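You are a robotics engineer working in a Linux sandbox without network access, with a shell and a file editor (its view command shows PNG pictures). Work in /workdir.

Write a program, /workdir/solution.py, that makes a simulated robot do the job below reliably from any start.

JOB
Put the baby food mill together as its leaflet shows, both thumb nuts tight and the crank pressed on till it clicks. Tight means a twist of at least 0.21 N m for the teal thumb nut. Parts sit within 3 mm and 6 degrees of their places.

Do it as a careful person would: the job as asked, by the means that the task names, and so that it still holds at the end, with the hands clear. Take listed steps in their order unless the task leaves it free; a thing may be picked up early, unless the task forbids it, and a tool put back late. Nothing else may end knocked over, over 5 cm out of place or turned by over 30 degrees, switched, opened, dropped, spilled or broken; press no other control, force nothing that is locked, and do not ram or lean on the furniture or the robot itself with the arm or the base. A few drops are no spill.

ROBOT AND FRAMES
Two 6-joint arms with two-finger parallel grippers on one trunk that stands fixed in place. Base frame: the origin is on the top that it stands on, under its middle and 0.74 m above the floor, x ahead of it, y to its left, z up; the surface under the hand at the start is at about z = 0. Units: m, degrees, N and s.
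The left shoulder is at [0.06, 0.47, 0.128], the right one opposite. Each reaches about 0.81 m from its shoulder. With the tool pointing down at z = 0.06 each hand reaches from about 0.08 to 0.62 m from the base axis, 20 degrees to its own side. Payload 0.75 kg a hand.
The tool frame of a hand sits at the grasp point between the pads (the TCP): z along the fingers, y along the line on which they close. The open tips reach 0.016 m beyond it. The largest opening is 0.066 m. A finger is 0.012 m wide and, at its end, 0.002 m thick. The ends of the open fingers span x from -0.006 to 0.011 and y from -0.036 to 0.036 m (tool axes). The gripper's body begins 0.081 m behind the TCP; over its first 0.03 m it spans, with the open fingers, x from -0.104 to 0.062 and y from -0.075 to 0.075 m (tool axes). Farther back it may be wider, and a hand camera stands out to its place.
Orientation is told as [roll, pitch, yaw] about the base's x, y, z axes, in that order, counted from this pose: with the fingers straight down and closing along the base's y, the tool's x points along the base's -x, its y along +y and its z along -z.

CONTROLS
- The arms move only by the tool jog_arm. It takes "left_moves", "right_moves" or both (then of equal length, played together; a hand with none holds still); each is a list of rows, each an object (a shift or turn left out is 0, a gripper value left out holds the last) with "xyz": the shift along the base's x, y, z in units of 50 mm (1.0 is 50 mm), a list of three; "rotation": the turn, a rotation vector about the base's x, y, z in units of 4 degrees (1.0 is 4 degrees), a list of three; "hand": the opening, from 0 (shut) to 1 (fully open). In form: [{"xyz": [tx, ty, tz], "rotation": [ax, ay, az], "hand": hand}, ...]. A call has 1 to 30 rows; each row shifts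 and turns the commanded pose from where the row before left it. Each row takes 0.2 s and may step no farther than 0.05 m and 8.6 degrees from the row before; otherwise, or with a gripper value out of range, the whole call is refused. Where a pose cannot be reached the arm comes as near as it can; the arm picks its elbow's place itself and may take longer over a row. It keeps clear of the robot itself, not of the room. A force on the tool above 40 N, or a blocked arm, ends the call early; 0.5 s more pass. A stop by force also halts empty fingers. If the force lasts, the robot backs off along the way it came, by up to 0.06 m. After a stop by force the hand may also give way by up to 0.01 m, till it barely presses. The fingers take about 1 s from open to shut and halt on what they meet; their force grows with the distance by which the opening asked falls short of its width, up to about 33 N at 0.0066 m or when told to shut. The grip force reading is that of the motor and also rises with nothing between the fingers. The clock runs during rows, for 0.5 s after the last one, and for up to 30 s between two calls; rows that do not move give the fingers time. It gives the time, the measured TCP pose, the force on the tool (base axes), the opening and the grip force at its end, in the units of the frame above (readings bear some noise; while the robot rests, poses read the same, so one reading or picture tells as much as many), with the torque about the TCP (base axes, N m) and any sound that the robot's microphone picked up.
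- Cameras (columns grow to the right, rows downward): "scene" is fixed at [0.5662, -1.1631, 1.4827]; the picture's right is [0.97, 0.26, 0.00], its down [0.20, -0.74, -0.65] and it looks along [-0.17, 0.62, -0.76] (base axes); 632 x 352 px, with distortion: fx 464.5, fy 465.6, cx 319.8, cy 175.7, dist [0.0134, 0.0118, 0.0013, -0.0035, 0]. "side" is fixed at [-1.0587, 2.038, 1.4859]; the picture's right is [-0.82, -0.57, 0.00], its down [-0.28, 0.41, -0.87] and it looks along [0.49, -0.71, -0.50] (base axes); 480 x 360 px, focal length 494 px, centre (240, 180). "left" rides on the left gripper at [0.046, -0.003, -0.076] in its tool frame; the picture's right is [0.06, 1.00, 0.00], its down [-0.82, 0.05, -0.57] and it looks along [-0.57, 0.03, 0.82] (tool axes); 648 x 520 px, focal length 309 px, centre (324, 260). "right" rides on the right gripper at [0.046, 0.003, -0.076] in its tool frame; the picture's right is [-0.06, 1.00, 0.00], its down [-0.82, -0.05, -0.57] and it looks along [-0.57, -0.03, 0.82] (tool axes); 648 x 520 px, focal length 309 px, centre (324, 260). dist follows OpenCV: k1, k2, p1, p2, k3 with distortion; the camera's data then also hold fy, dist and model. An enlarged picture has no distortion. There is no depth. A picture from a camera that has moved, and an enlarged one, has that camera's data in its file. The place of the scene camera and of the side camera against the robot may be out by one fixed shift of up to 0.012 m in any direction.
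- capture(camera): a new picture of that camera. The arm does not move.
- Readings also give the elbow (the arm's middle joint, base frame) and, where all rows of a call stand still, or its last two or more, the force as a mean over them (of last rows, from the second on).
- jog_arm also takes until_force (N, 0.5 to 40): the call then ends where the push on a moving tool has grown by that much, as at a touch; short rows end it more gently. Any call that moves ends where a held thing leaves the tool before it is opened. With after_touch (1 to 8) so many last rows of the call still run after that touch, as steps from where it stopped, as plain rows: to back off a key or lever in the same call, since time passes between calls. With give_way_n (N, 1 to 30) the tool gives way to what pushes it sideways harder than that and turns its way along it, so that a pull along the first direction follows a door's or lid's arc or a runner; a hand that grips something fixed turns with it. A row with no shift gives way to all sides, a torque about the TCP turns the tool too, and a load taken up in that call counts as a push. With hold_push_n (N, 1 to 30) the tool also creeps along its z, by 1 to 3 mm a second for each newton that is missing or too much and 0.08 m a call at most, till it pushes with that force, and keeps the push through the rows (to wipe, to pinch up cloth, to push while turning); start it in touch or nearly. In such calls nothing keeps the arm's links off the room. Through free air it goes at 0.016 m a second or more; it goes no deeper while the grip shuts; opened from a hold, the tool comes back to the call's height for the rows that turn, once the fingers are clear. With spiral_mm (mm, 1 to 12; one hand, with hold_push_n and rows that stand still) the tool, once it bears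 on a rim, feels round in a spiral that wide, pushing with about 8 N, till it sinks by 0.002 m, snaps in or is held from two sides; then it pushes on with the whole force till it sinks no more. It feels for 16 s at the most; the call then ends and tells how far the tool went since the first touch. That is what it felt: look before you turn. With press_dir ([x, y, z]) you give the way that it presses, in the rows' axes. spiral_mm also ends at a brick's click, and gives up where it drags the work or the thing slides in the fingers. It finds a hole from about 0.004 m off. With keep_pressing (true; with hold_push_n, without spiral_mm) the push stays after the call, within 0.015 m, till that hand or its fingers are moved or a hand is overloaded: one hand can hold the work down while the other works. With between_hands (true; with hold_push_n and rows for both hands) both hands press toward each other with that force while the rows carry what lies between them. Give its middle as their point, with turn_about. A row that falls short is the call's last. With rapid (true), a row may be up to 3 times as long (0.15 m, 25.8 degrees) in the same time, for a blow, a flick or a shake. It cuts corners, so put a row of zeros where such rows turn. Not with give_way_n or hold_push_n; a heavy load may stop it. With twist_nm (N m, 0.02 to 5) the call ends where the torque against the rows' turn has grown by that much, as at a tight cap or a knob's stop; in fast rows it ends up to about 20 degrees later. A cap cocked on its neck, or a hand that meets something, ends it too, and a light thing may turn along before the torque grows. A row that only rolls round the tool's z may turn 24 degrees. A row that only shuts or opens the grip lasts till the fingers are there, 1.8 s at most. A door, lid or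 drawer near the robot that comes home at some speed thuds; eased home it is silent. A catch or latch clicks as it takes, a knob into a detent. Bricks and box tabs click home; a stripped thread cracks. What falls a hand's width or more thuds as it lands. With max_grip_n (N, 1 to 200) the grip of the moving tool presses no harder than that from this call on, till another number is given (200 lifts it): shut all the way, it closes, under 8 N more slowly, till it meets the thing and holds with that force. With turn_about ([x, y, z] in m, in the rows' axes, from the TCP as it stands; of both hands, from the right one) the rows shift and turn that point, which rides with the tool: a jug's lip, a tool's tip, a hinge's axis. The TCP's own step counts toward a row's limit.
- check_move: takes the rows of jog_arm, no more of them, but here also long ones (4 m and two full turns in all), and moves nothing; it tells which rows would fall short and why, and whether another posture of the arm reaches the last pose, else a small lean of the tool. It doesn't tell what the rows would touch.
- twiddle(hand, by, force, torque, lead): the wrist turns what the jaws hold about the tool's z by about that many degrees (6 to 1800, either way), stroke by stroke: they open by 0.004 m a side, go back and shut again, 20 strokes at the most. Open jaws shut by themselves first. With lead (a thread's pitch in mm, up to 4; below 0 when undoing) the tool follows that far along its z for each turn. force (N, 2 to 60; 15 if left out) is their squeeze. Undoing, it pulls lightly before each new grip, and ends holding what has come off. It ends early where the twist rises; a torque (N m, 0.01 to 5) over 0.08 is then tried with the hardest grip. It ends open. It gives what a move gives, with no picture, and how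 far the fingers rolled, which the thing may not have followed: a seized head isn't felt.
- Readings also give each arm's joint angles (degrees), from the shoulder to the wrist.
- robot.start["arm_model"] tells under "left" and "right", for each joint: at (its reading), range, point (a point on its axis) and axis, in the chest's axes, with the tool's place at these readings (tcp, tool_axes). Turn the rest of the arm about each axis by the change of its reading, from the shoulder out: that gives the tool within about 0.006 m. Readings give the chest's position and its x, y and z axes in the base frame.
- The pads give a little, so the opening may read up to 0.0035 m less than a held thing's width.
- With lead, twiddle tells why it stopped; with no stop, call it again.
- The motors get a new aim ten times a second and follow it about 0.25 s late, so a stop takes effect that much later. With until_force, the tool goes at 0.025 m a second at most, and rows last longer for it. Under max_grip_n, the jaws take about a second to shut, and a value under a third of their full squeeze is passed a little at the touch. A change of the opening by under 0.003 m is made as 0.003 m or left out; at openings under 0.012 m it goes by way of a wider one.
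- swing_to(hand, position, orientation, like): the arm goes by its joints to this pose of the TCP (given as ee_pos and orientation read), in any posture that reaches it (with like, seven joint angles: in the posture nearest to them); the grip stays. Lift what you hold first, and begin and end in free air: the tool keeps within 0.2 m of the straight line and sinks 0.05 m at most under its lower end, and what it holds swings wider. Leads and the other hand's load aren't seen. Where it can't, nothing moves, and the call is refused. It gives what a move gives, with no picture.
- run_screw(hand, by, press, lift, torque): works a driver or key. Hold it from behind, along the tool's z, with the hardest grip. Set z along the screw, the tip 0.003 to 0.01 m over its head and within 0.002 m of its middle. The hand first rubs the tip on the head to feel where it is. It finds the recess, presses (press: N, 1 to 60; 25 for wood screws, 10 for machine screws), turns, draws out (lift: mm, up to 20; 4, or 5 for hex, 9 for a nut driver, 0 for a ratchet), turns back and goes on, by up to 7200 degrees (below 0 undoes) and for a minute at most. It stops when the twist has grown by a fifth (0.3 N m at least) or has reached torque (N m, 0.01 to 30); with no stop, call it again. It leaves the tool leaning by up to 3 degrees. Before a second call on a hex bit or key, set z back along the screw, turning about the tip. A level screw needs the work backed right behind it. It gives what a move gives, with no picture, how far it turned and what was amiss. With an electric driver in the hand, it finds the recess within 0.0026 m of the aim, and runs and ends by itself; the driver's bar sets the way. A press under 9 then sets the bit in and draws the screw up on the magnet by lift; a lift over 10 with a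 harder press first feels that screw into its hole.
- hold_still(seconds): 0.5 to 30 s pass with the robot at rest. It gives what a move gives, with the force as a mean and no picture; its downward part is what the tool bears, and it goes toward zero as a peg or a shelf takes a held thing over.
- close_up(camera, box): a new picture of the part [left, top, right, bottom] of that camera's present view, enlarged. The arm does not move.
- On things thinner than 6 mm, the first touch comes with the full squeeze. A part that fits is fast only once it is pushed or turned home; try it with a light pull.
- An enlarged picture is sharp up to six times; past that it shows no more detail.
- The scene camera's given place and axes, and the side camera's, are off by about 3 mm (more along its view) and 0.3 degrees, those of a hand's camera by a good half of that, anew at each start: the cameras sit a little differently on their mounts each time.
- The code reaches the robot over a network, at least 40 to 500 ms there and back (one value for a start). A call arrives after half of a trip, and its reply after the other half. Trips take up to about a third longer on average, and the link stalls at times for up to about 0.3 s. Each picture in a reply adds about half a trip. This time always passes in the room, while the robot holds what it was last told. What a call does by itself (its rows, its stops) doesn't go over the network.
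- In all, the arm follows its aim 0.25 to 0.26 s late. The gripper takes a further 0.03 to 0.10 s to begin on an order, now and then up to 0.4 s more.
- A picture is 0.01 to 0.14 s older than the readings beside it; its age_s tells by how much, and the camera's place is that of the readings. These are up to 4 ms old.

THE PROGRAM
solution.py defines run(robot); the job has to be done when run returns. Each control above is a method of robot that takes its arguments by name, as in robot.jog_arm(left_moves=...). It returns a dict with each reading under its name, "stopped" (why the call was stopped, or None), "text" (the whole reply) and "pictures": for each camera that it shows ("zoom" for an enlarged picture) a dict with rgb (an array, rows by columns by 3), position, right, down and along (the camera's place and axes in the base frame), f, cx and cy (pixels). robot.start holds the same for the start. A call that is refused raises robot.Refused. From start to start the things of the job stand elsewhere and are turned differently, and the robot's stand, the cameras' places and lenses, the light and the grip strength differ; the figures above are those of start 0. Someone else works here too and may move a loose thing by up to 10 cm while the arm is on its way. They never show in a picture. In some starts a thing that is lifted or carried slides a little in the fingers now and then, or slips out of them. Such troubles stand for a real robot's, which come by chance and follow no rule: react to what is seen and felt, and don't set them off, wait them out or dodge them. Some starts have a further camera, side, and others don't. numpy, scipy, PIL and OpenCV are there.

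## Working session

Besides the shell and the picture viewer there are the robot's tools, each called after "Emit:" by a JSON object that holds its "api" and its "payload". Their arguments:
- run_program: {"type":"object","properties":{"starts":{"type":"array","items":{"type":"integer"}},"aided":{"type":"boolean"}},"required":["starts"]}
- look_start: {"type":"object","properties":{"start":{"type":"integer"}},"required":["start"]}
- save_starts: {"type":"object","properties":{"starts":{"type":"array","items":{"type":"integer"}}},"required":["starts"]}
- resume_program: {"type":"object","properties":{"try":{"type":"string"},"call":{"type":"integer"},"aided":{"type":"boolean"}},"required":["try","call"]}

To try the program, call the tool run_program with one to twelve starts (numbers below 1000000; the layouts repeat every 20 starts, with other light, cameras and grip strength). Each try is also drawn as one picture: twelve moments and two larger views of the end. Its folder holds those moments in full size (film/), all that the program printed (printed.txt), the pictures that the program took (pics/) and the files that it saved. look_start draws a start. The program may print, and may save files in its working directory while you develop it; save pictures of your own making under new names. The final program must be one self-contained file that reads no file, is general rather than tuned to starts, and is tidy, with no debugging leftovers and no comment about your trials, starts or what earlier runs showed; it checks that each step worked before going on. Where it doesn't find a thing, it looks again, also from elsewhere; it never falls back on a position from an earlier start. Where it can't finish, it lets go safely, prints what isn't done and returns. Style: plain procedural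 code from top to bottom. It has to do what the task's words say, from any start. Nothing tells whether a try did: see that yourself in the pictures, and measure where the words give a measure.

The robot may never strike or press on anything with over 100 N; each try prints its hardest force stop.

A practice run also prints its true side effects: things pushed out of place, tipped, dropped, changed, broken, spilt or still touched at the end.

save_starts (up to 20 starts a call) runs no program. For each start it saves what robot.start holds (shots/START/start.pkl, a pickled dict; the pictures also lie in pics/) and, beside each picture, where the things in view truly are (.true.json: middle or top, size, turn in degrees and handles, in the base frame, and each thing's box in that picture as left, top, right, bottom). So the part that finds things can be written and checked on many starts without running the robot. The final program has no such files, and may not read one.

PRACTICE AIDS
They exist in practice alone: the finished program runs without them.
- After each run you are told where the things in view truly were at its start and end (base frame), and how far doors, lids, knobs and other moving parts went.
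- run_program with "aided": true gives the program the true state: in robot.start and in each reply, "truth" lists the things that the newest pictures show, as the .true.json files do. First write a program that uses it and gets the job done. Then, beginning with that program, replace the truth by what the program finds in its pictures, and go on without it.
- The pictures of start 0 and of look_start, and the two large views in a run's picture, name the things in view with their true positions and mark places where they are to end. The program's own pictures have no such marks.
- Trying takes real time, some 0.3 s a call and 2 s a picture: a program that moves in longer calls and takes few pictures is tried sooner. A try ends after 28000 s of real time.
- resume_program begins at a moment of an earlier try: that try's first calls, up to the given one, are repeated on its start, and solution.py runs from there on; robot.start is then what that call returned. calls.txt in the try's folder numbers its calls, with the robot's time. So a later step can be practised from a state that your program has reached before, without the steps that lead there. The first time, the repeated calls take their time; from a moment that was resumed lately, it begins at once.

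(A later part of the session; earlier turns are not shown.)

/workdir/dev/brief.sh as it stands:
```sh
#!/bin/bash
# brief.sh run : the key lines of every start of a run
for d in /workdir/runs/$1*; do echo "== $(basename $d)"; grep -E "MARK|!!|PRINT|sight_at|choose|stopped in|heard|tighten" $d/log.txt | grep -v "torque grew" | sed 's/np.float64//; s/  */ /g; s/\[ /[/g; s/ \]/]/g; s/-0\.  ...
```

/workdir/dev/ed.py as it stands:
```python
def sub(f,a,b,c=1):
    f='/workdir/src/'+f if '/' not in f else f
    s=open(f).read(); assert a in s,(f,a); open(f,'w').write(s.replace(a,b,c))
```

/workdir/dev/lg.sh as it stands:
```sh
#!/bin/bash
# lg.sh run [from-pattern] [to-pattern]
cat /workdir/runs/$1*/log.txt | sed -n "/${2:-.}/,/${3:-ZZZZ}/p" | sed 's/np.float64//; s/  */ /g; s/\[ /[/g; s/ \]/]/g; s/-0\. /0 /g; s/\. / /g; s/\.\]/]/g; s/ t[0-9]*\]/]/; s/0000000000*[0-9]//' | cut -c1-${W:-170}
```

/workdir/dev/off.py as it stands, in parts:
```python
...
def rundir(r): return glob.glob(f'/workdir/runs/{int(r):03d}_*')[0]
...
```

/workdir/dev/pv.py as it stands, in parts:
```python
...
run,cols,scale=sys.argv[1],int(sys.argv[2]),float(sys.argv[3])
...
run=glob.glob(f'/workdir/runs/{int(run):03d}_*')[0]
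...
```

```bash
cd /workdir; cat src/i_fit.py src/j_fasten.py src/k_job.py
```

```text
# ---------------------------------------------------------------- putting a part in its place

# For each kind: the height of its seat, the part that it goes into or onto, and the heights over its seat at which it is
# first held, at which it meets that part, and at which it is checked on the way down.
FITS = dict(
    cup=(17.3, 'stand', 30, 6.5, ()),
    hopper=(72, 'stand', 100, 75, (70, 55, 40, 20)),
    sieve=(79, 'hopper', 60, 8, ()),
    paddle=(82, 'sieve', 55, 14, (9,)),
    sleeve=(103, 'paddle', 76, 55, (50, 38, 20)),
    bridge=(129, 'stand', 52, 29, (22, 14, 7)),
    nut=(149, 'stand', 20, 5, ()),
    crank=(146.5, 'bridge', 32, 12, (7,)))


def seat_of(kind, x):
    """Where a part belongs, given how the one under it truly sits."""
    height, under = FITS[kind][:2]
    mouth = (0, 0, 76 * MM if under == 'paddle' else 10 * MM)
    offset = next((apply(seat, mouth) for name, seat in world['fitted'] if name == under), np.zeros(3))
    return world['stand'] @ frame((offset[0] + x * MM, offset[1], height * MM))


def register(view, spread=(2, 2, 2, 0.3, 0.3, 0.3), search=5):
    """Correct the calibration of the view's hand, for its present posture, by how the mill shows in the view."""
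    move, share, _ = fit([view], bodies(mill()), view['hands'] + bodies(carried()), raised(world['stand'], 0.08), spread, search)
    if share > 0.35:
        arms[view['hand']]['base'] = inv(move) @ arms[view['hand']]['base']
        view.update(camera=inv(move) @ view['camera'], tool=inv(move) @ view['tool'])
        view['hands'][0] = (view['hands'][0][0], view['tool'])
    return view


def follow_stand(view):
    """Note where the stand is now, should it have been pushed."""
    move, share, _ = fit([view], bodies(mill()), view['hands'] + bodies(carried()), world['stand'], (10, 10, 1.5, 0.3, 0.3, 5), 10)
    step = step_of(inv(world['stand']) @ move @ world['stand'])
    if share > 0.45 and np.linalg.norm(step * (1, 1, 0, 0, 0, 0.2)) > 6 * MM:
        world['stand'] = world['stand'] @ motion(step * (1, 1, 0, 0, 0, 1))


def watch(hand, kind, goal):
    """Bring this hand's camera to where it best sees the other hand put a part in its place."""
    other, entry = OTHER[hand], FITS[kind][3] * MM
    marks = cloud(kind)[::len(cloud(kind)) // 50]
    poses = [raised(goal, height) for height in (0, entry)]
    tools = [pose @ inv(arms[other]['held']['grip']) for pose in poses]
    point, best = middle(kind, poses[1]), (-1, None)
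    ways = list(product((20, 32, 45, 58, 70), (0, 25, -25, 50, -50), (0,)))
    sweep_of_hand = np.vstack([apply(pose, hand_cloud()) for pose in tools])
    for q in list(vantages(hand, point, 0.23, ways, sweep_of_hand)) or vantages(hand, point, 0.31, ways, sweep_of_hand):
        view = dict(camera=tool(hand, q) @ lens(hand), f=1, centre=0)
        score = 0.5 * np.sin(np.radians(angle(view['camera'][:3, 3] - point, (tools[1] @ lens(other))[:3, 3] - point)))
        for pose, holder in zip(poses, tools):
            points = apply(pose, marks)
            depth = cast(view, [(hand_model(opening(other))['whole'], holder)] + bodies(mill()), pixels(view, points))[0]
            score += np.mean(depth > apply(inv(view['camera']), points)[:, 2])
        best = max(best, (score, q), key=lambda pair: pair[0])
    state['watching'] = best[1] is not None
    if state['watching']:
        travel(hand, best[1])
        view = look(hand, middle('stand', world['stand']), 0.24)
        follow_stand(view)
        register(view)


def both_views(hand, kind, pose):
    """Views of a part at the mill from the working hand and from the watching one."""
    views = [register(look(hand))]
    if state['watching']:
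        views.append(register(look(OTHER[hand], middle(kind, pose), max(0.11, extent(kind))), (0.5, 0.5, 0.5, 0.1, 0.1, 0.1), 2))
    return views


def alike(goal, pose):
    """The goal, turned about its axis to the bearing that the pose has."""
    R = goal[:3, :3].T @ pose[:3, :3]
    return goal @ turn('z', np.degrees(np.arctan2(R[1, 0] - R[0, 1], R[0, 0] + R[1, 1])))


def line_up(hand, kind, goal, height):
    """Hold the part just over its place, and right on its axis, as both cameras see it."""
    held = arms[hand]['held']
    for count in range(5):
        pose = see_load(hand, both_views(hand, kind, tool(hand) @ held['grip']))
        goal = goal if kind in ('hopper', 'bridge') else alike(goal, pose)
        miss = gap(pose, raised(goal, height))
        if np.linalg.norm(miss * (1, 1, 0.3, 0.03, 0.03, 0.05)) < (1.2 + 0.3 * count) * MM:
            break
        glide(hand, raised(goal, max(height, pose[2, 3] - goal[2, 3] - 0.035)) @ inv(held['grip']), within=(0.7, 2))
    return goal


def lower(hand, kind, goal, heights):
    """Lower the part by stages. Tells whether it went all the way without meeting anything."""
    for height in heights:
        miss = glide(hand, raised(goal, height * MM) @ inv(arms[hand]['held']['grip']), 0.03, 0, (9, 4 if height > 0 else 2))
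        if miss[2] < -4.5 * MM:
            return False
    return True


def insert(hand, kind, x):
    """Put the held part in its place and let go."""
    _, _, first, entry, stages = FITS[kind]
    state['goal'] = seat_of(kind, x)
    spin = inv(world['stand']) @ carry_to(hand, spun(kind, seat_of(kind, x)), first * MM)
    see_load(hand, [look(hand)])
    watch(OTHER[hand], kind, world['stand'] @ spin)
    state['goal'] = world['stand'] @ spin
    for _ in range(3):
        goal = state['goal'] = line_up(hand, kind, state['goal'], (entry + 4.5) * MM)
        if lower(hand, kind, goal, stages + (2, -1)) and see_load(hand, both_views(hand, kind, goal))[2, 3] - goal[2, 3] < 4.5 * MM:
            let_go(hand)
            return
        glide(hand, raised(goal, (entry + 5) * MM) @ inv(arms[hand]['held']['grip']), 0.04, 0)
    raise Trouble(f'the {kind} does not go into its place')


def sits(pose, goal):
    return np.linalg.norm(gap(pose, goal)[:3] * (1, 1, 0.8)) < 3 * MM and angle(pose[:3, 2], goal[:3, 2]) < 5.5


def sight_at_mill(views, kind, goal):
    """The pose in which a part best shows at the mill, in its place or stuck above it, with a score up to one."""
    others = views[0]['hands'][:1] + bodies(mill())
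    best = (0, goal)
    for height in range(0, int(FITS[kind][3]) + 7, 7):
        guess = raised(goal, height * MM)
        move, share, _ = fit(views, bodies([(kind, guess)]), others, guess, (2, 2, 6, 3, 3, 5), 5)
        colour = max(overlap(view, kind, move @ guess, view['hands'] + bodies(mill())) for view in views)
        best = max(best, (share * min(1, 0.4 + colour) - 0.1 * (not sits(move @ guess, goal)), move @ guess), key=lambda pair: pair[0])
        if best[0] > 0.55:
            break
    return best


def look_at_mill(kind, goal, views):
    """How a part lies at the mill, by these views and by others while they leave doubt; None if it is not there."""
    best = sight_at_mill(views, kind, goal) if views else (0, goal)
    for hand, elevations in (('left', (58, 50)), ('right', (58, 50)), ('left', (72, 42))):
        if best[0] > 0.45 and sits(best[1], goal):
            break
        park(OTHER[hand])
        if face(hand, middle(kind, goal), 0.14 + 0.6 * extent(kind), elevations, (40, -40, 0)):
            stand, view = world['stand'], look(hand)
            follow_stand(view)
            moved = world['stand'] @ inv(stand)
            goal = moved @ goal
            score, pose = sight_at_mill([register(view), close_look(hand, kind, goal)][1:], kind, goal)
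            best = max((best[0] - 0.05, moved @ best[1]), (score, pose), key=lambda pair: pair[0])
    return (best[1], sits(best[1], goal)) if best[0] > 0.3 else (None, False)


# ---------------------------------------------------------------- the nuts and the crank

NUT_SEAT = 141 * MM
STROKE = 150


def steady(hand, x):
    """Hold the light stand by the column at x, clear of the other hand as that turns."""
    swept = [apply(tool(OTHER[hand]) @ turn('z', spin), hand_cloud()) for spin in range(0, 360, 45)]
    points = np.vstack([near(scenery(), world['stand'])] + swept)
    poses = [frame((x * MM, 0, height * MM)) @ turn('z', bearing) @ turn('y', tilt) @ DOWN @ frame((-PAD * MM, 0, (8 - TIP) * MM))
             for height in (50, 64) for bearing in ANY for tilt in (45, 55, -45, -55)]
    costs = [effort(hand, world['stand'] @ pose, 46, points, -0.06 * (world['stand'] @ pose)[:3, 2]) for pose in poses]
    if min(costs) == np.inf:
        raise Trouble(f'the {hand} hand finds no hold on the stand')
    pose = world['stand'] @ poses[np.argmin(costs)]
    grip(hand, 46)
    travel(hand, posture(hand, pose @ frame((0, 0, -0.06))))
    for back in (0.025, 0):
        register(look(hand))
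        glide(hand, pose @ frame((0, 0, -back)), within=(9, 9) if back else (0.9, 4))
    grip(hand, 0)


def wrist(hand):
    """The wrist's angle, clockwise as the hand looks."""
    return -SIDE[hand] * np.degrees(joints(hand)[5])


def roll(hand, degrees, rest=0, **options):
    """Turn the wrist alone, clockwise as the hand looks. Tells whether it went all the way."""
    count = int(abs(degrees) / 23) + 1
    axis = -SIDE[hand] * chain(hand, arms[hand]['command'])[1][3:, 5]
    reply = call('jog_arm', **{hand + '_moves': [{'rotation': (axis * degrees / count / 4).tolist()}] * count + [{'xyz': [0, 0, 0]}] * rest}, **options)
    last = joints(hand)[5] if reply['stopped'] else arms[hand]['command'][5] - SIDE[hand] * np.radians(degrees)
    arms[hand]['command'] = np.r_[arms[hand]['command'][:5], last]
    return not reply['stopped']


def nut_height(hand, x):
    """How far above the bridge the nut on this post is seen to be."""
    view = register(look(hand), (3, 3, 1.5, 0.3, 0.3, 1), 7)
    pose = world['stand'] @ frame((x * MM, 0, world['fitted'][-1][1][2, 3]))
    others = view['hands'] + bodies(mill()[:-1])
    move, share, _ = fit([view], bodies([('nut', pose)]), others, pose, (0.5, 0.5, 4, 0.5, 0.5, 0.1), 4)
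    if share * overlap(view, 'nut', move @ pose, others) < 0.4:
        raise Trouble('the nut is not on its post')
    world['fitted'][-1] = ('nut', frame((x * MM, 0, (move @ pose)[2, 3])))
    return (move @ pose)[2, 3] - NUT_SEAT


def take_nut(hand, x, height, start, force):
    """Shut the fingers round the nut on this post, with the wrist turned to an angle. Gives the wrist's own friction."""
    roll(hand, start - 6 - wrist(hand))
    over = world['stand'] @ frame((x * MM, 0, NUT_SEAT + height + (7 + TIP) * MM)) @ DOWN
    for _ in range(3):
        if np.abs(glide(hand, alike(over, tool(hand)), within=(1.2, 2.5))[:3]).max() < 4 * MM:
            roll(hand, 6, 2)
            friction = max(twist(hand), 0)
            grip(hand, 0, force)
            if abs(opening(hand) - 28) < 4:
                return friction
            grip(hand, 40)
    raise Trouble('the fingers do not get round the nut')


def twist(hand):
    return state['reply'][hand + '_wrist_torque'][2]


def tighten(hand, x, height):
    """Turn the nut on with a hard grip, by small steps. Tells whether it took well more than the twist that is asked."""
    friction, most = take_nut(hand, x, height, -40, 200), 0
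    for _ in range(30):
        roll(hand, 2.5, 3)
        most = max(most, twist(hand) - friction)
        if most > 0.4:
            break
    grip(hand, 40)
    return most > 0.3


def screw_down(hand, x):
    """Run the nut down its thread in strokes with a light grip, then tighten it."""
    for _ in range(18):
        height = nut_height(hand, x)
        take_nut(hand, x, height, -STROKE, 11)
        free = roll(hand, 2 * STROKE, twist_nm=0.12)
        grip(hand, 40)
        if not free:
            wake(hand)
        if height < (0.3 if free else 2.5) * MM and tighten(hand, x, height):
            world['fitted'][-1] = ('nut', frame((x * MM, 0, NUT_SEAT)))
            return
    raise Trouble('the nut does not come tight')


def fasten(hand, x):
    """Screw on the nut that this hand has put on the post at x, while the other hand holds the stand."""
    over = world['stand'] @ frame((x * MM, 0, NUT_SEAT + 0.05)) @ DOWN
    if np.linalg.norm(gap(tool(hand), over)[:3]) > 0.03:
        park(OTHER[hand])
        grip(hand, 40)
        travel(hand, posture(hand, alike(over, pointing((0, 0, 0), -60 * SIDE[hand]))))
    steady(OTHER[hand], -x)
    screw_down(hand, x)
    let_go(OTHER[hand], 46, 0.05)
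    glide(hand, raised(tool(hand), 0.02))


def clicked():
    return 'snap' in state['heard'] or 'click' in state['heard']


def press_home():
    """Press on the crank's hub with shut fingers until it clicks."""
    top, points = frame(apply(world['fitted'][-1][1], (0, 0, 23 * MM))), scenery()
    ways = [(hand, top @ turn('z', bearing) @ DOWN @ frame((-PAD * MM, 0, -TIP * MM))) for hand in HANDS for bearing in ANY]
    hand, touch = min(ways, key=lambda way: effort(way[0], raised(world['stand'] @ way[1], 0.01), 0, points, 0.03 * UP))
    park(OTHER[hand])
    grip(hand, 0)
    travel(hand, posture(hand, raised(world['stand'] @ touch, 0.035)))
    view = look(hand)
    follow_stand(view)
    register(view)
    glide(hand, raised(world['stand'] @ touch, 4 * MM), within=(1, 2))
    for force in (12, 22, 30):
        if force < 30 or not clicked():
            call('jog_arm', **{hand + '_moves': [{'xyz': [0, 0, 0]}] * 12}, hold_push_n=force)
    if not clicked():
        call('jog_arm', **{hand + '_moves': [{'xyz': [0, 0, -0.04]}] * 25}, until_force=40)
    wake(hand)
    if not clicked():
        raise Trouble('the crank does not click')


# ---------------------------------------------------------------- the job

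STEPS = [('cup', 0), ('hopper', 0), ('sieve', 0), ('paddle', 0), ('sleeve', 0), ('bridge', 0), ('nut', POST), ('nut', -POST), ('crank', 0)]


def fetch(kind, x, askew):
    """Take a part so that it can be put in its place, by way of the table if need be. Gives the hand that holds it.

    askew is its pose if it is already at the mill but does not sit right."""
    for _ in range(4):
        thing = find(kind, seat_of(kind, x)[:3, 3]) if askew is None else dict(kind=kind, pose=askew)
        askew = None
        plan = choose(thing, spun(kind, seat_of(kind, x)), FITS[kind][2] * MM, tilts=(0,) if kind == 'nut' else TILTS)
        if plan is None or plan['cost'] > 12:
            down = -thing['pose'][2, :3] if kind in ('paddle', 'crank') else -UP
            goals = free_places(thing, resting(kind, down))
            detour = choose(thing, goals, 0.03) if goals else None
            if detour:
                pick(thing, detour)
                set_down(detour['hand'], goals)
                continue
        if plan:
            pick(thing, plan)
            return plan['hand']
    raise Trouble(f'no hand finds a way to take the {kind}')


def recover():
    """Get the hands empty and clear after a step has failed."""
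    for hand in HANDS:
        held = arms[hand]['held']
        try:
            if held and holds(hand):
                wake(hand)
                set_down(hand, free_places(dict(kind=held['kind']), resting(held['kind'], -UP)))
            elif held or state['reply'][hand + '_grasp_force'] > 4:
                world['last'] = tool(hand)[:3, 3]
                let_go(hand, 46)
                wake(hand)
        except Trouble as trouble:
            print(f'While clearing the hands: {trouble}.')


def persist(step, *arguments):
    """Carry out a step, and try it again where it fails."""
    for _ in range(3):
        try:
            return step(*arguments)
        except Trouble as trouble:
            print(f'Trying again: {trouble}.')
            recover()
    return step(*arguments)


def put_on(kind, x):
    """Bring a part to its place and see that it sits there. Gives the hand that did it."""
    askew, hand = None, None
    for _ in range(9):
        state['goal'], views = None, []
        try:
            hand = fetch(kind, x, askew)
            insert(hand, kind, x)
            views = both_views(hand, kind, state['goal'])
        except Trouble as trouble:
            print(f'Trying again: {trouble}.')
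            at_mill = hand and state['goal'] is not None and not holds(hand)
            recover()
            if not at_mill:
                askew = None
                continue
        askew, seated = persist(look_at_mill, kind, state['goal'], views)
        if seated:
            world['fitted'].append((kind, inv(world['stand']) @ askew))
            return hand
        print(f'The {kind} does not sit in its place.')
    raise Trouble(f'the {kind} could not be put in its place')


def prepare():
    """Calibrate both arms on the stand, and see what lies about."""
    world['wanted'] = [kind for kind in KINDS if kind != 'stand']
    for hand in HANDS:
        wake(hand)
    sightings = []
    for hand in HANDS[::-1]:
        persist(park, hand)
    for hand in HANDS[::-1]:
        sightings = persist(calibrate, hand, sightings)
        find_tray(hand, persist(survey, hand))
        persist(park, hand)


def assemble(steps):
    """Work through the steps, and strike each off once it is done."""
    while steps:
        kind, x = steps[0]
        world['wanted'] = list(dict(steps))
        state['heard'] = ''
        hand = put_on(kind, x)
        if kind == 'nut':
            persist(fasten, hand, x)
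        if kind == 'crank':
            persist(press_home)
        steps.pop(0)


def run(robot):
    steps = list(STEPS)
    set_up(robot)
    try:
        prepare()
        assemble(steps)
        print('The mill is put together.')
    except (Trouble, robot.Refused) as trouble:
        print(f"Giving up: {trouble}. Not done: {', '.join(kind for kind, _ in steps)}.")
        recover()
    for hand in HANDS:
        try:
            park(hand)
        except Trouble as trouble:
            print(f'The {hand} hand is not parked: {trouble}.')
```

```bash
cd /workdir; bash dev/brief.sh 035; ls runs/035*/ | head -30; cat dev/off.py dev/pv.py dev/ed.py dev/r3.py dev/t2.py; python dev/t2.py
```

```text
== 035_start2
cup:0.97 hopper:0.92 [c147 v62] !! see_load the sieve does not sit in the fingers as it should
[c147 v62] PRINT Trying again: the sieve does not sit in the fingers as it should.
[c148 v62] !! carry_to the sieve is held so that it cannot be put in place
[c148 v62] PRINT While clearing the hands: the sieve is held so that it cannot be put in place.
[c188 v80] !! find the sieve is nowhere to be seen
[c188 v80] PRINT Trying again: the sieve is nowhere to be seen.
[c189 v80] !! carry_to the sieve is held so that it cannot be put in place
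[c189 v80] PRINT While clearing the hands: the sieve is held so that it cannot be put in place.
[c235 v102] !! find the sieve is nowhere to be seen
[c235 v102] PRINT Trying again: the sieve is nowhere to be seen.
[c236 v102] !! carry_to the sieve is held so that it cannot be put in place
[c236 v102] PRINT While clearing the hands: the sieve is held so that it cannot be put in place.
[c250 v108] jog_arm head pan, tilt: [2.3, 58.8] heard: thud stopped in row 18 (right hand): the held thing left the tool; the commanded pose is now th
[c250 v108] !! travel the right hand was stopped on its way
[c250 v108] PRINT Trying again: the right hand was stopped on its way.
sieve:0.64 [c296 v125] !! travel the right hand finds no free way
[c296 v125] PRINT Trying again: the right hand finds no free way.
[c296 v125] !! travel the right hand finds no free way
[c296 v125] PRINT Trying again: the right hand finds no free way.
[c296 v125] !! travel the right hand finds no free way
[c296 v125] PRINT Trying again: the right hand finds no free way.
[c296 v125] !! travel the right hand finds no free way
[c296 v125] PRINT Trying again: the right hand finds no free way.
[c296 v125] !! travel the right hand finds no free way
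[c296 v125] PRINT Trying again: the right hand finds no free way.
[c296 v125] !! travel the right hand finds no free way
[c296 v125] PRINT Trying again: the right hand finds no free way.
[c296 v125] !! travel the right hand finds no free way
[c296 v125] PRINT Trying again: the right hand finds no free way.
[c296 v125] !! travel the right hand finds no free way
[c296 v125] PRINT Trying again: the right hand finds no free way.
[c296 v125] !! travel the right hand finds no free way
[c296 v125] PRINT Trying again: the right hand finds no free way.
[c296 v125] PRINT Giving up: the paddle could not be put in its place Not done: paddle, sleeve, bridge, nut, nut, crank.

== 035_start3
cup:1.0 [c88 v37] !! sharpen the hopper is not where it was
[c88 v37] PRINT Trying again: the hopper is not where it was.
hopper:0.95 [c169 v69] sight_at_mill sieve 2 0.54 share 0.24 [2.1 0.4 78.8 1.7 1.5 105.5] True
[c185 v73] !! travel the right hand finds no free way
[c185 v73] PRINT Trying again: the right hand finds no free way.
paddle:0.64 [c283 v106] !! insert the sleeve does not go into its place
[c283 v106] PRINT Trying again: the sleeve does not go into its place.
[c284 v106] !! carry_to the sleeve is held so that it cannot be put in place
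[c284 v106] PRINT While clearing the hands: the sleeve is held so that it cannot be put in place.
[c326 v124] !! find the sleeve is nowhere to be seen
[c326 v124] PRINT Trying again: the sleeve is nowhere to be seen.
[c327 v124] !! carry_to the sleeve is held so that it cannot be put in place
[c327 v124] PRINT While clearing the hands: the sleeve is held so that it cannot be put in place.
[c369 v142] !! find the sleeve is nowhere to be seen
[c369 v142] PRINT Trying again: the sleeve is nowhere to be seen.
[c370 v142] !! carry_to the sleeve is held so that it cannot be put in place
[c370 v142] PRINT While clearing the hands: the sleeve is held so that it cannot be put in place.
[c412 v160] !! find the sleeve is nowhere to be seen
[c412 v160] PRINT Trying again: the sleeve is nowhere to be seen.
[c413 v160] !! carry_to the sleeve is held so that it cannot be put in place
[c413 v160] PRINT While clearing the hands: the sleeve is held so that it cannot be put in place.
[c455 v178] !! find the sleeve is nowhere to be seen
[c455 v178] PRINT Trying again: the sleeve is nowhere to be seen.
[c456 v178] !! carry_to the sleeve is held so that it cannot be put in place
[c456 v178] PRINT While clearing the hands: the sleeve is held so that it cannot be put in place.
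[c498 v196] !! find the sleeve is nowhere to be seen
[c498 v196] PRINT Trying again: the sleeve is nowhere to be seen.
[c499 v196] !! carry_to the sleeve is held so that it cannot be put in place
[c499 v196] PRINT While clearing the hands: the sleeve is held so that it cannot be put in place.
[c541 v214] !! find the sleeve is nowhere to be seen
[c541 v214] PRINT Trying again: the sleeve is nowhere to be seen.
[c542 v214] !! carry_to the sleeve is held so that it cannot be put in place
[c542 v214] PRINT While clearing the hands: the sleeve is held so that it cannot be put in place.
[c555 v219] jog_arm heard: thud stopped in row 10 (left hand): the held thing left the tool; the commanded pose is now the measured one
[c555 v219] !! travel the left hand was stopped on its way
[c555 v219] PRINT Trying again: the left hand was stopped on its way.
[c563 v221] choose sleeve None
[c563 v221] choose sleeve None
[c565 v222] choose sleeve None
[c565 v222] choose sleeve None
[c567 v223] choose sleeve None
[c567 v223] choose sleeve None
[c569 v224] choose sleeve None
[c569 v224] choose sleeve None
[c569 v224] PRINT Trying again: no hand finds a way to take the sleeve.
[c569 v224] PRINT Giving up: the sleeve could not be put in its place Not done: sleeve, bridge, nut, nut, crank.

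== 035_start5
cup:0.98 hopper:0.94 [c151 v64] sight_at_mill sieve 2 0.49 share 0.1 [0.1 -0.7 78.7 -1 2.3 136.1] True
[c190 v80] sight_at_mill paddle 2 0.55 share 0.55 [0.4 -0.5 81.7 0.3 -0.3 0.2] True
sleeve:0.63 bridge:0.9 nut:0.99 tight [c387 v133] choose nut None
nut:0.79 tight crank:0.8 [c564 v180] jog_arm heard: snap
[c565 v180] PRINT The mill is put together.

== 035_start6
cup:0.96 [c86 v37] !! sharpen the hopper is not where it was
[c86 v37] PRINT Trying again: the hopper is not where it was.
hopper:0.9 [c122 v52] choose sieve ('right', (9.0), 'w', 14, 34, 'tilt', 16, [0.2, 0.4, 10.6])
sieve:0.66 paddle:0.67 [c241 v97] sight_at_mill sleeve 2 0.56 share 0.56 [-0.7 0.5 104.1 0.4 -1.4 30.5] True
bridge:0.87 nut:0.88 tight [c394 v136] choose nut None
nut:0.73 tight [c532 v165] choose crank ('left', (10.0), 'w', 16, 36, 'tilt', 65, [36.4, -3.1, 33.5])
crank:0.85 [c572 v181] jog_arm head pan, tilt: [15.8, 61.5] heard: snap
[c573 v181] PRINT The mill is put together.

runs/035_start2/:
calls.txt
drive.txt
film
film.png
log.txt
mark_cup.pkl
mark_hopper.pkl
mark_paddle.pkl
mark_sieve.pkl
pics
printed.txt
solution.py
v001.pkl
v002.pkl
v003.pkl
v004.pkl
v005.pkl
v006.pkl
v007.pkl
v008.pkl
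v009.pkl
v010.pkl
v011.pkl
v012.pkl
v013.pkl
v014.pkl
v015.pkl
v016.pkl
v017.pkl
# offline: all sources, with a fake robot that only has a start
import sys,pickle,glob,os,time
for _f in sorted(glob.glob('/workdir/src/*.py')): exec(compile(open(_f).read(),_f,'exec'))
exec(open('/workdir/dev/dv.py').read().split('\n',2)[2])
class Fake:
    def __init__(s,i): s.start=pickle.load(open(f'/workdir/shots/{i}/start.pkl','rb'))
def boot(i=0): set_up(Fake(i))
def rundir(r): return glob.glob(f'/workdir/runs/{int(r):03d}_*')[0]
def recall(r,n):
    """restore the state at view n of run r and give the view"""
    d=pickle.load(open(f'{rundir(r)}/v{n:03d}.pkl','rb'))
    if 'robot' not in state: boot()
    world.update(d['world']); arms.update(d['arms']); state['reply']=d['reply']
    v=view_of(d['pic'],arms[d['extra']['hand']].get('gains',(1,1,1))); v.update(d['extra']); v['rgb']=d['pic']['rgb']; h=v['hand']
    v['hands']=[(hand_model(opening(h))['fingers'],v['tool']),(hand_model(opening(OTHER[h]))['whole'],tool(OTHER[h]))]
    return v
def crop(v,bs,S=400,others=None,margin=20):
    im=draw(v,bs,v['hands'] if others is None else others,3); f=np.vstack([pixels(v,apply(p,m['points'])) for m,p in bs]); f=(v['size']-1-f)*3
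    lo=np.maximum(f.min(0)-margin,0).astype(int); hi=(f.max(0)+margin).astype(int); im=im[lo[1]:hi[1],lo[0]:hi[0]]; k=S/max(im.shape[:2]); return cv2.resize(im,None,fx=k,fy=k,interpolation=cv2.INTER_AREA)
def shape_fit(make,par,free,groups,poses,others=lambda v:v['hands'],spread=(20,20,20,5,5,5),iters=3,search=2):
    """joint refinement of shape parameters with a free pose per group of views"""
    par=dict(par)
    for it in range(iters):
        mesh=make(par); H=np.zeros((len(free),)*2); g=np.zeros(len(free)); sh=[]
        D=[(make({**par,k:par[k]+0.02})['points']-mesh['points'])/0.02 for k in free]
        for i,G in enumerate(groups):
            M,s,_=fit(G,[(mesh,poses[i])],others(G[0]),poses[i],spread,search); poses[i]=T=M@poses[i]; sh.append(s); Hh=0; gg=0
            for v in G:
                L=outline(v,[(mesh,T)],others(v),1500)
                if len(L['points'])<8: continue
                loc=apply(inv(v['camera']),L['points']); sc=loc[:,2]/v['f']
                off,w=edge_candidates(v,L,int(np.clip(search*MM/np.median(sc),3,40))); off=off*sc[:,None]
                sg=np.maximum(search*MM*0.5*0.7**it,sc)[:,None]; like=w*np.exp(-.5*(off/sg)**2); b=like/(like.sum(1,keepdims=True)+.04)*w/(sc[:,None]+1e-4)**2
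                pull=np.c_[L['across'],-np.sum(L['across']*loc[:,:2],1)/loc[:,2]]@v['camera'][:3,:3].T@T[:3,:3]
                P=apply(inv(T),L['points']); A,B=mesh['points'][mesh['edges'].T]
                t=np.clip(np.einsum('ijk,jk->ij',P[:,None]-A,B-A)/np.sum((B-A)**2,1),0,1)
                e=np.linalg.norm(A+t[...,None]*(B-A)-P[:,None],axis=2).argmin(1); t=t[np.arange(len(P)),e][:,None]
                Js=np.array([np.sum(pull*(d[mesh['edges'][e,0]]*(1-t)+d[mesh['edges'][e,1]]*t),1) for d in D]).T
                J=np.c_[pull,np.cross(P,pull),Js]; Hh=Hh+J.T@(J*b.sum(1)[:,None]); gg=gg+J.T@np.sum(b*off,1)
            Hh[:6,:6]+=np.diag(1/np.r_[np.array(spread[:3])*MM,np.radians(spread[3:])]**2)
            K=np.linalg.solve(Hh[:6,:6],Hh[:6,6:]); H+=Hh[6:,6:]-Hh[6:,:6]@K; g+=gg[6:]-K.T@gg[:6]
        d=np.linalg.solve(H+np.eye(len(free))*4,g)
        for k,x in zip(free,d): par[k]=round(float(par[k]+x),2)
    print(par,'\n shares',np.array(sh))
    return par
import sys,pickle,cv2,numpy as np
# usage: pv.py run cols scale n...
run,cols,scale=sys.argv[1],int(sys.argv[2]),float(sys.argv[3])
import glob
run=glob.glob(f'/workdir/runs/{int(run):03d}_*')[0]
ims=[]
for n in sys.argv[4:]:
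    im=np.ascontiguousarray(pickle.load(open(f'{run}/v{int(n):03d}.pkl','rb'))['pic']['rgb'][::-1,::-1,::-1])
    im=cv2.resize(im,None,fx=scale,fy=scale,interpolation=cv2.INTER_AREA); cv2.putText(im,n,(3,14),0,0.5,(0,255,255)); ims.append(im)
h=max(i.shape[0] for i in ims); w=max(i.shape[1] for i in ims)
W=np.zeros((h*((len(ims)+cols-1)//cols),w*cols,3),np.uint8)
for k,i in enumerate(ims): W[k//cols*h:k//cols*h+i.shape[0],k%cols*w:k%cols*w+i.shape[1]]=i
cv2.imwrite('/workdir/dev/m.png',W)
def sub(f,a,b,c=1):
    f='/workdir/src/'+f if '/' not in f else f
    s=open(f).read(); assert a in s,(f,a); open(f,'w').write(s.replace(a,b,c))
exec(open('/workdir/dev/off.py').read())
from truth import truth
short={'green catch cup':'cup','orange mill hopper':'hopper','cream mill bridge':'bridge','teal thumb nut':'nut','green spacer sleeve':'sleeve','sieve disc':'sieve','yellow mill paddle':'paddle','red mill crank':'crank'}
STEPS=[('cup',0,17.3,7),('hopper',0,72,75),('sieve',0,79,45),('paddle',0,82,45),('sleeve',0,103,55),('bridge',0,129,29),('nut',-POST,141,13),('nut',POST,141,13),('crank',0,143,15)]
def layout(i,side=1):
    boot(i); world.update(fitted=[],loose=[],trays=[])
    for t in truth(i):
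        c=np.array(t['centre'])
        if 'stand' in t['name']: world['stand']=frame(c*(1,1,0))@turn('z',-90); world['far']=c[0]+0.228
        if 'tray' in t['name']: world['trays'].append(('left tray' if c[1]>0 else 'right tray',frame(c*(1,1,0))))
        k=short.get(t['name'])
        if k:
            R=turn('z',t['yaw'])@turn('x',t['tilt']*side)
            P=frame(c-middle(k,R))@R
            z=apply(P,MESHES[k]['points']); P=raised(P,max(0,(floor(z)-z[:,2]).max()))
            world['loose'].append(dict(kind=k,pose=P,score=1))
if __name__=='__main__':
  for i in map(int,sys.argv[1:]):
    layout(i,1 if i%2 else -1); out=[]; t0=time.time()
    for k,x,z,e in STEPS:
        th=[t for t in world['loose'] if t['kind']==k][0]
        goal=world['stand']@frame((x*MM,0,z*MM))
        kw=dict(tilts=(0,)) if k=='nut' else {}
        p=choose(th,spun(k,goal),(e+15)*MM,**kw); s=k
        if p is None or p['cost']>12:
            p=choose(th,free_places(th,resting(k,-th['pose'][2,:3] if k in('crank','paddle') else (0,0,-1))),0.03)
            if p is None: out.append(k+' FAIL'); world['loose']=[t for t in world['loose'] if t is not th]; continue
            s+=f" via{(p['goal'][:2,3]*1000).round().astype(int).tolist()} {p['cost']:.1f}"; th['pose']=p['goal']
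            p=choose(th,spun(k,goal),(e+15)*MM,**kw)
        if p is None: out.append(s+' FAIL2')
        elif p['cost']>3 or k=='nut' or 'via' in s:
            out.append(f"{s} {p['hand'][0]} {p['cost']:.1f} t{angle(p['grasp'][:3,2],-UP):.0f}"+(f" s{np.degrees(step_of(inv(goal)@p['goal'])[5]):.0f}" if k in('paddle','crank') else ''))
        world['fitted'].append((k,inv(world['stand'])@(p['goal'] if p else goal))); world['loose']=[t for t in world['loose'] if t is not th]
    print(i,' | '.join(out),f'{time.time()-t0:.0f}s',flush=True)
from truth import truth
short={'food mill stand':'ST','green catch cup':'cup','orange mill hopper':'hop','cream mill bridge':'br','teal thumb nut':'nut','green spacer sleeve':'slv','sieve disc':'sv','yellow mill paddle':'pad'}
for i in range(20):
    s=[]
    for t in sorted(truth(i),key=lambda t:t['name']):
        n=short.get(t['name'],'crk' if 'crank' in t['name'] else None)
        if n: s.append(f"{n}({t['centre'][0]*1000:.0f},{t['centre'][1]*1000:.0f},{t['centre'][2]*1000:.0f}"+(f" y{t.get('yaw'):.0f}" if n in('hop','br','pad','crk') and t.get('yaw') is not None else '')+(f" t{t['tilt']:.0f}" if t.get('tilt') else '')+')')
    print(i,*s)
print(truth(0)[0])
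0 br(260,-185,10 y-90) ST(295,70,77) cup(270,270,28) slv(343,-248,16) hop(385,325,33 y-90) crk(228,437,17 y125 t90) sv(342,-337,9) nut(330,-185,12) nut(80,-212,8) pad(407,-293,42 y-91)
1 br(260,-235,10 y-90) ST(295,20,77) cup(277,432,24) slv(396,-325,16) hop(385,275,33 y-90) crk(220,310,17 y-161 t90) sv(367,-259,13) nut(106,-264,8) nut(321,-370,8) pad(413,-385,38 y-96)
2 br(210,-235,10 y-90) ST(245,20,77) cup(220,220,28) slv(311,-348,17) hop(367,338,33 y-85) crk(210,380,17 y91 t90) sv(358,-204,13) nut(73,-293,8) nut(261,-315,12) pad(434,-373,38 y-102)
3 br(311,-261,10 y-18) ST(295,70,77) cup(270,270,28) slv(223,-130,16) hop(385,325,33 y-90) crk(253,365,14 y88 t90) sv(405,-130,13) nut(301,-188,12) nut(302,-359,8) pad(470,-299,38 y45)
4 br(260,-185,10 y-90) ST(295,70,77) cup(277,479,24) slv(372,-243,16) hop(385,325,33 y-90) crk(230,371,14 y-72 t90) sv(405,-130,13) nut(330,-185,12) nut(301,-330,8) pad(462,-349,38 y-69)
5 br(260,-251,10 y-90) ST(295,20,77) cup(270,220,28) slv(307,-212,16) hop(385,275,33 y-90) crk(291,325,14 y137 t90) sv(405,-195,13) nut(330,-250,12) nut(326,-334,12) pad(454,-330,42 y79)
6 br(260,-185,10 y-90) ST(295,70,77) cup(270,270,28) slv(330,-125,16) hop(385,325,33 y-90) crk(216,479,10 y4 t90) sv(421,-125,13) nut(330,-185,12) nut(330,-245,12) pad(428,-293,42 y-126)
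7 br(210,-235,10 y-90) ST(245,20,77) cup(220,220,28) slv(317,-289,16) hop(335,275,33 y-90) crk(181,348,14 y-87 t90) sv(355,-180,13) nut(280,-235,12) nut(262,-315,12) pad(382,-314,42 y-119)
8 br(260,-185,10 y-90) ST(295,70,77) cup(270,270,28) slv(391,-328,12) hop(385,325,33 y-90) crk(221,449,15 y-42 t90) sv(388,-128,13) nut(237,-331,8) nut(128,-195,8) pad(435,-216,42 y125)
9 br(260,-185,10 y-90) ST(295,70,77) cup(270,270,28) slv(433,-274,16) hop(385,325,33 y-90) crk(279,444,16 y-107 t92) sv(405,-130,13) nut(330,-185,12) nut(301,-339,8) pad(407,-321,9 y80 t99)
10 br(210,-235,10 y-90) ST(245,20,77) cup(220,220,28) slv(360,-250,16) hop(335,275,33 y-90) crk(229,435,10 y-163 t90) sv(355,-180,13) nut(280,-383,8) nut(280,-295,12) pad(426,-344,7 y-31 t96)
11 br(260,-235,10 y-90) ST(295,20,77) cup(270,220,28) slv(445,-262,16) hop(385,275,33 y-90) crk(272,434,10 y20 t90) sv(405,-180,13) nut(330,-235,12) nut(97,-241,8) pad(343,-385,38 y16)
12 br(260,-185,10 y-90) ST(295,70,77) cup(294,474,24) slv(432,-337,12) hop(385,325,33 y-90) crk(249,386,14 y49 t90) sv(405,-130,13) nut(155,-175,8) nut(295,-337,8) pad(472,-249,36 y7 t35)
13 br(64,-233,6 y76) ST(245,20,77) cup(225,240,28) slv(292,-224,16) hop(340,295,33 y-90) crk(225,349,27 y-90) sv(355,-180,13) nut(242,-383,8) nut(198,-251,12) pad(385,-282,42 y130)
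14 br(260,-185,10 y-90) ST(295,70,77) cup(270,270,28) slv(418,-204,16) hop(385,325,33 y-90) crk(283,353,14 y59 t90) sv(405,-130,13) nut(93,-186,8) nut(330,-245,12) pad(357,-310,38 y166)
15 br(210,-235,10 y-90) ST(245,20,77) cup(220,220,28) slv(402,-280,16) hop(364,272,33 y-84) crk(180,313,17 y152 t90) sv(317,-384,9) nut(280,-235,12) nut(56,-226,8) pad(353,-182,42 y-8)
16 br(260,-185,10 y-90) ST(295,70,77) cup(270,270,28) slv(483,-160,12) hop(385,325,33 y-90) crk(218,459,10 y27 t90) sv(405,-130,13) nut(317,-177,12) nut(330,-245,12) pad(451,-221,42 y98)
17 br(294,-276,10 y176) ST(295,70,77) cup(270,270,28) slv(386,-224,16) hop(385,325,33 y-90) crk(270,379,27 y-90) sv(429,-160,13) nut(330,-185,12) nut(307,-332,8) pad(497,-353,7 y32 t96)
18 br(210,-235,10 y-90) ST(245,20,77) cup(220,220,28) slv(289,-312,16) hop(335,275,33 y-90) crk(212,312,14 y158 t90) sv(394,-389,9) nut(276,-388,8) nut(101,-252,8) pad(400,-297,42 y66)
19 br(260,-185,10 y-90) ST(295,70,77) cup(270,270,28) slv(383,-334,12) hop(385,325,33 y-90) crk(295,476,10 y-4 t90) sv(405,-130,13) nut(330,-185,12) nut(332,-335,8) pad(391,-263,42 y162)
{'name': 'food mill stand', 'centre': [0.295, 0.07, 0.077], 'size': [0.2, 0.11, 0.154], 'yaw': -90.0, 'tilt': 0, 'foot_top_z': [0.0, 0.154], 'box': [226, 166, 259, 204]}
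```

```bash
cd /workdir; python - <<'E'
exec(open('dev/ed.py').read())
sub('/workdir/dev/off.py',"def rundir(r): return glob.glob(f'/workdir/runs/{int(r):03d}_*')[0]","def rundir(r):\n    r=str(r); a,_,b=r.partition('.'); return glob.glob(f'/workdir/runs/{int(a):03d}_'+(f'start{b}' if b else '*'))[0]")
sub('/workdir/dev/pv.py',"run=glob.glob(f'/workdir/runs/{int(run):03d}_*')[0]","a,_,b=run.partition('.'); run=glob.glob(f'/workdir/runs/{int(a):03d}_'+(f'start{b}' if b else '*'))[0]")
E
cat dev/dv.py; bash dev/lg.sh 035_start2 'MARK sieve' 'carry_to'; bash dev/lg.sh 035_start2 'held thing left' 'no free way' | tail -50; du -sh runs; df -h . | tail -1
```

```text
import sys,pickle,glob,os
for _f in sorted(glob.glob('/workdir/src/[a-c]*.py')): exec(compile(open(_f).read(),_f,'exec'))
np.set_printoptions(precision=2,suppress=True,linewidth=170)
def load(f):
    p=pickle.load(open(f,'rb')); v=view_of(p); v['pic']=p; v['rgb']=p['rgb']; v['name']=f; return v
def draw(v,bodies,others=[],up=1):
    im=cv2.resize(np.ascontiguousarray(v['rgb'][...,::-1]),None,fx=up,fy=up,interpolation=cv2.INTER_CUBIC)
    L=outline(v,bodies,others,2500)
    for s in L['spots']:
        x,y=np.round((s+.5)*up-.5).astype(int); im[y:y+1+(up>1),x:x+1+(up>1)]=(255,0,255)
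    return im[::-1,::-1]
def sheet(ims,out='/workdir/dev/m.png',cols=3,scale=1):
    ims=[cv2.resize(i,None,fx=scale,fy=scale,interpolation=cv2.INTER_AREA) for i in ims]
    h=max(i.shape[0] for i in ims); w=max(i.shape[1] for i in ims)
    W=np.zeros((h*((len(ims)+cols-1)//cols),w*cols,3),np.uint8)
    for k,i in enumerate(ims): W[k//cols*h:k//cols*h+i.shape[0],k%cols*w:k%cols*w+i.shape[1]]=i
    cv2.imwrite(out,W)
def coarse(v,bodies,colour):
    m=silhouette(v,bodies,colour,4).astype(np.float32); o=cv2.resize(v['maps'][COLOURS.index(colour)],m.shape[::-1],interpolation=cv2.INTER_AREA)
    P=45; o=cv2.copyMakeBorder(2*o-1,P,P,P,P,cv2.BORDER_CONSTANT,value=0)
    r=cv2.matchTemplate(o,m,cv2.TM_CCORR); y,x=np.unravel_index(r.argmax(),r.shape)
    ys,xs=np.nonzero(m); c=np.array([xs.mean(),ys.mean()])*4
    a,b=unit(rays(v,c)[0]),unit(rays(v,c+4*np.array([x-P,y-P]))[0])
    v['camera']=v['camera']@motion(np.r_[0,0,0,np.cross(b,a)])
def deg(s): return np.r_[s[:3]*1000,np.degrees(s[3:])]
def shape_fit(make,par,free,views,poses,others=lambda v:[],spread=(20,20,20,5,5,5),iters=3,search=2):
    """joint refinement of shape parameters with a free pose per view"""
    par=dict(par)
    for it in range(iters):
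        mesh=make(par); H=np.zeros((len(free),)*2); g=np.zeros(len(free)); sh=[]
        D=[(make({**par,k:par[k]+0.02})['points']-mesh['points'])/0.02 for k in free]
        for i,v in enumerate(views):
            M,s,_=fit([v],[(mesh,poses[i])],others(v),poses[i],spread,search); poses[i]=T=M@poses[i]; sh.append(s)
            L=outline(v,[(mesh,T)],others(v),1500); loc=apply(inv(v['camera']),L['points']); sc=loc[:,2]/v['f']
            off,w=edge_candidates(v,L,int(np.clip(search*MM/np.median(sc),3,40))); off=off*sc[:,None]
            sg=np.maximum(search*MM*0.5*0.7**it,sc)[:,None]; like=w*np.exp(-.5*(off/sg)**2); b=like/(like.sum(1,keepdims=True)+.04)*w/(sc[:,None]+1e-4)**2
            pull=np.c_[L['across'],-np.sum(L['across']*loc[:,:2],1)/loc[:,2]]@v['camera'][:3,:3].T@T[:3,:3]
            P=apply(inv(T),L['points']); A,B=mesh['points'][mesh['edges'].T]
            t=np.clip(np.einsum('ijk,jk->ij',P[:,None]-A,B-A)/np.sum((B-A)**2,1),0,1)
            e=np.linalg.norm(A+t[...,None]*(B-A)-P[:,None],axis=2).argmin(1); t=t[np.arange(len(P)),e][:,None]
            Js=np.array([np.sum(pull*(d[mesh['edges'][e,0]]*(1-t)+d[mesh['edges'][e,1]]*t),1) for d in D]).T
            J=np.c_[pull,np.cross(P,pull),Js]; Hh=J.T@(J*b.sum(1)[:,None]); gg=J.T@np.sum(b*off,1)
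            Hh[:6,:6]+=np.diag(1/np.r_[np.array(spread[:3])*MM,np.radians(spread[3:])]**2)
            K=np.linalg.solve(Hh[:6,:6],Hh[:6,6:]); H+=Hh[6:,6:]-Hh[6:,:6]@K; g+=gg[6:]-K.T@gg[:6]
        d=np.linalg.solve(H+np.eye(len(free))*4,g)
        for k,x in zip(free,d): par[k]=round(float(par[k]+x),2)
    print(par,'\n shares',np.array(sh),'\n sd',dict(zip(free,np.round(np.sqrt(np.diag(np.linalg.inv(H+np.eye(len(free))*1e-3))),2).tolist())))
    return par
[c113 v48] MARK sieve
[c114 v48] jog_arm head pan, tilt: [2.3, 58.8]
[c115 v48] jog_arm head pan, tilt: [2.3, 58.8]
[c116 v49] inspect sieve True 0.8 [363 -203 11] up [-0.01 -0.01 1]
[c116 v49] choose sieve ('right', (2.9), 'w', 14, 34, 'tilt', 8, [0.4, 0.2, 8.5])
[c117 v49] jog_arm head pan, tilt: [2.3, 58.8]
[c117 v49] grip r 34 -> 34.0 0.0
[c118 v49] jog_arm head pan, tilt: [2.3, 58.8]
[c119 v50] sharpen 0.84 [363.5 -202.7 11] [-0.01 0 1]
[c120 v50] jog_arm head pan, tilt: [2.3, 58.8]
[c120 v50] glide r [-0.8 -0.1 -0.6 -0.1 0.1 -0.1] F [1 2 -0]
[c121 v51] sharpen 0.85 [363.3 -202.7 11.3] [-0.01 0 1]
[c122 v51] jog_arm head pan, tilt: [2.3, 58.8]
[c122 v51] glide r [-0.1 -0.4 -0.2 -0.1 0.2 -0.2] F [1 0 1]
[c123 v51] jog_arm head pan, tilt: [2.3, 58.8]
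[c123 v51] grip r 0 -> 12.3 33.0
[c124 v51] jog_arm head pan, tilt: [2.3, 58.8]
[c124 v51] glide r [1.4 0.7 2.4 0 -0.3 -0.2] F [-1 0 -1]
[c125 v52] load 0.88 slid [-1.3 0.5 -0.3 -0.2 0.7 -0] at [223.9 112.4 31 -1.8 0.8 90.6]
[c126 v52] jog_arm head pan, tilt: [2.3, 58.8]
[c127 v53] load 0.83 slid [0.7 1.2 -0.6 0.7 -0.8 -0.5] at [2.8 0 134 0.4 -0.8 150.2]
[c128 v53] jog_arm head pan, tilt: [2.3, 58.8]
[c131 v56] load 0.6 slid [0.8 -1.2 -0.2 -3.9 -3.3 0.4] at [2.9 0.7 136.2 3.7 5.5 150.2]
[c132 v56] jog_arm head pan, tilt: [2.3, 58.8]
[c133 v56] jog_arm head pan, tilt: [2.3, 58.8]
[c134 v56] jog_arm head pan, tilt: [2.3, 58.8]
[c135 v56] jog_arm head pan, tilt: [2.3, 58.8]
[c135 v56] glide r [0.4 -0.6 1.4 -0.1 0.1 0.2] F [0 1 -1]
[c137 v58] load 0.66 slid [-0.5 0.5 1.2 2.7 2.3 -0.3] at [0.3 0.1 98.7 -1.7 -4.3 150.1]
[c138 v58] jog_arm head pan, tilt: [2.3, 58.8]
[c139 v58] jog_arm head pan, tilt: [2.3, 58.8]
[c140 v58] jog_arm head pan, tilt: [2.3, 58.8]
[c141 v58] jog_arm head pan, tilt: [2.3, 58.8]
[c141 v58] glide r [-1 0 1.1 0.1 0.2 -0.1] F [2 4 -0]
[c142 v59] register r 0.87 [0.5 0.1 0 0 -0.3 0]
[c143 v60] load 0.65 slid [-0.8 0.4 -0.6 0.7 2.6 -0.3] at [0.1 1.1 91.1 -2.8 -1.9 150.4]
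[c144 v60] jog_arm head pan, tilt: [2.3, 58.8]
[c144 v60] glide r [0.8 0.4 1.2 0.3 0 -0] F [-1 -3 -1]
[c145 v60] jog_arm head pan, tilt: [2.3, 58.8]
[c145 v60] glide r [0.6 0.5 -1.4 0.1 -0.1 -0.1] F [0 0 -0]
[c147 v62] !! see_load the sieve does not sit in the fingers as it should
[c147 v62] PRINT Trying again: the sieve does not sit in the fingers as it should.
[c148 v62] swing_to head pan, tilt: [2.3, 58.8]
[c148 v62] !! carry_to the sieve is held so that it cannot be put in place
[c254 v108] jog_arm head pan, tilt: [2.3, 58.8]
[c256 v109] jog_arm head pan, tilt: [2.3, 58.8]
[c257 v110] inspect sieve True 0.59 [288 -441 8] up [-0.01 0 1]
[c257 v110] choose sieve ('right', (2.9), 'w', 14, 34, 'tilt', 8, [0.5, 0.1, 8.5])
[c258 v110] jog_arm head pan, tilt: [2.3, 58.8]
[c258 v110] grip r 34 -> 33.5 0.1
[c259 v110] jog_arm head pan, tilt: [2.3, 58.8]
[c260 v111] sharpen 0.94 [287.5 -441 7.2] [-0.01 0 1]
[c261 v111] jog_arm head pan, tilt: [2.3, 58.8]
[c261 v111] glide r [-0.6 0.7 -1 -0.1 0.1 0.1] F [-1 -1 1]
[c262 v112] sharpen 0.93 [288.1 -440.6 7.6] [-0.02 0 1]
[c263 v112] jog_arm head pan, tilt: [2.3, 58.8]
[c264 v112] jog_arm head pan, tilt: [2.3, 58.8]
[c264 v112] glide r [0.3 -0.1 -0.2 0.1 0 0] F [-2 0 0]
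[c265 v112] jog_arm head pan, tilt: [2.3, 58.8]
[c265 v112] grip r 0 -> 12.5 33.1
[c266 v112] jog_arm head pan, tilt: [2.3, 58.8]
[c266 v112] glide r [0.1 -0.6 0.8 -0.1 -0.1 -0.2] F [1 0 -1]
[c267 v113] load 0.98 slid [0.3 -0.3 0.4 -0.3 -0.5 0] at [460.8 37.3 27.8 -0.4 0.7 88.7]
[c268 v113] jog_arm head pan, tilt: [2.3, 58.8]
[c269 v113] jog_arm head pan, tilt: [2.3, 58.8]
[c270 v114] load 0.86 slid [0.6 1 -1.1 0.4 0.1 0.1] at [0.6 -2.5 138.9 -0.6 -0.6 134.7]
[c271 v114] jog_arm head pan, tilt: [2.3, 58.8]
[c274 v117] load 0.73 slid [0.5 -0.3 -0.3 -0.9 -1.4 -0.1] at [1.1 -2.2 139.9 1.3 0.2 135]
[c275 v117] jog_arm head pan, tilt: [2.3, 58.8]
[c276 v117] jog_arm head pan, tilt: [2.3, 58.8]
[c276 v117] glide r [0.4 -0.5 -0.1 0 0.2 0.1] F [0 3 0]
[c278 v119] load 0.73 slid [-0.8 0.1 0.4 0.7 0.8 -0.2] at [-0.2 0.3 104.7 -1.1 -1.2 135]
[c279 v119] jog_arm head pan, tilt: [2.3, 58.8]
[c280 v119] jog_arm head pan, tilt: [2.3, 58.8]
[c281 v119] jog_arm head pan, tilt: [2.3, 58.8]
[c282 v119] jog_arm head pan, tilt: [2.3, 58.8]
[c282 v119] glide r [-0.4 0.6 1.8 0.2 0.1 0.2] F [0 3 -1]
[c284 v121] load 0.66 slid [-0.5 -0.1 -0.3 0.6 2.3 0.2] at [1.1 1.2 90.2 -3.1 -0.5 134.7]
[c285 v121] jog_arm head pan, tilt: [2.3, 58.8]
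[c285 v121] glide r [-0.4 -1.4 0.6 -0.1 -0.2 -0.1] F [2 4 2]
[c286 v121] jog_arm head pan, tilt: [2.3, 58.8]
[c287 v121] jog_arm head pan, tilt: [2.3, 58.8]
[c288 v121] jog_arm head pan, tilt: [2.3, 58.8]
[c289 v121] jog_arm head pan, tilt: [2.3, 58.8]
[c289 v121] glide r [-0.3 -1 -2.2 -0.5 0.2 -0.1] F [-2 -1 2]
[c291 v123] load 0.48 slid [0.1 0.4 -0.2 -0.1 1.1 0.3] at [-0.3 0.1 80.3 -0.7 0.4 134.5]
[c292 v123] jog_arm head pan, tilt: [2.3, 58.8]
[c292 v123] grip r 23 -> 23.0 0.1
[c293 v123] jog_arm head pan, tilt: [2.3, 58.8]
[c293 v123] glide r [-0.8 0.6 1 0.2 0 0.2] F [0 -1 -0]
[c295 v125] sight_at_mill sieve 2 0.64 share 0.64 [-0.3 0.5 78 0.6 2.1 134.7] True
[c295 v125] MARK paddle
[c296 v125] jog_arm head pan, tilt: [2.3, 58.8]
[c296 v125] !! travel the right hand finds no free way
2.3G	runs
/dev/vda        252G  3.7G   78G   5% /
```

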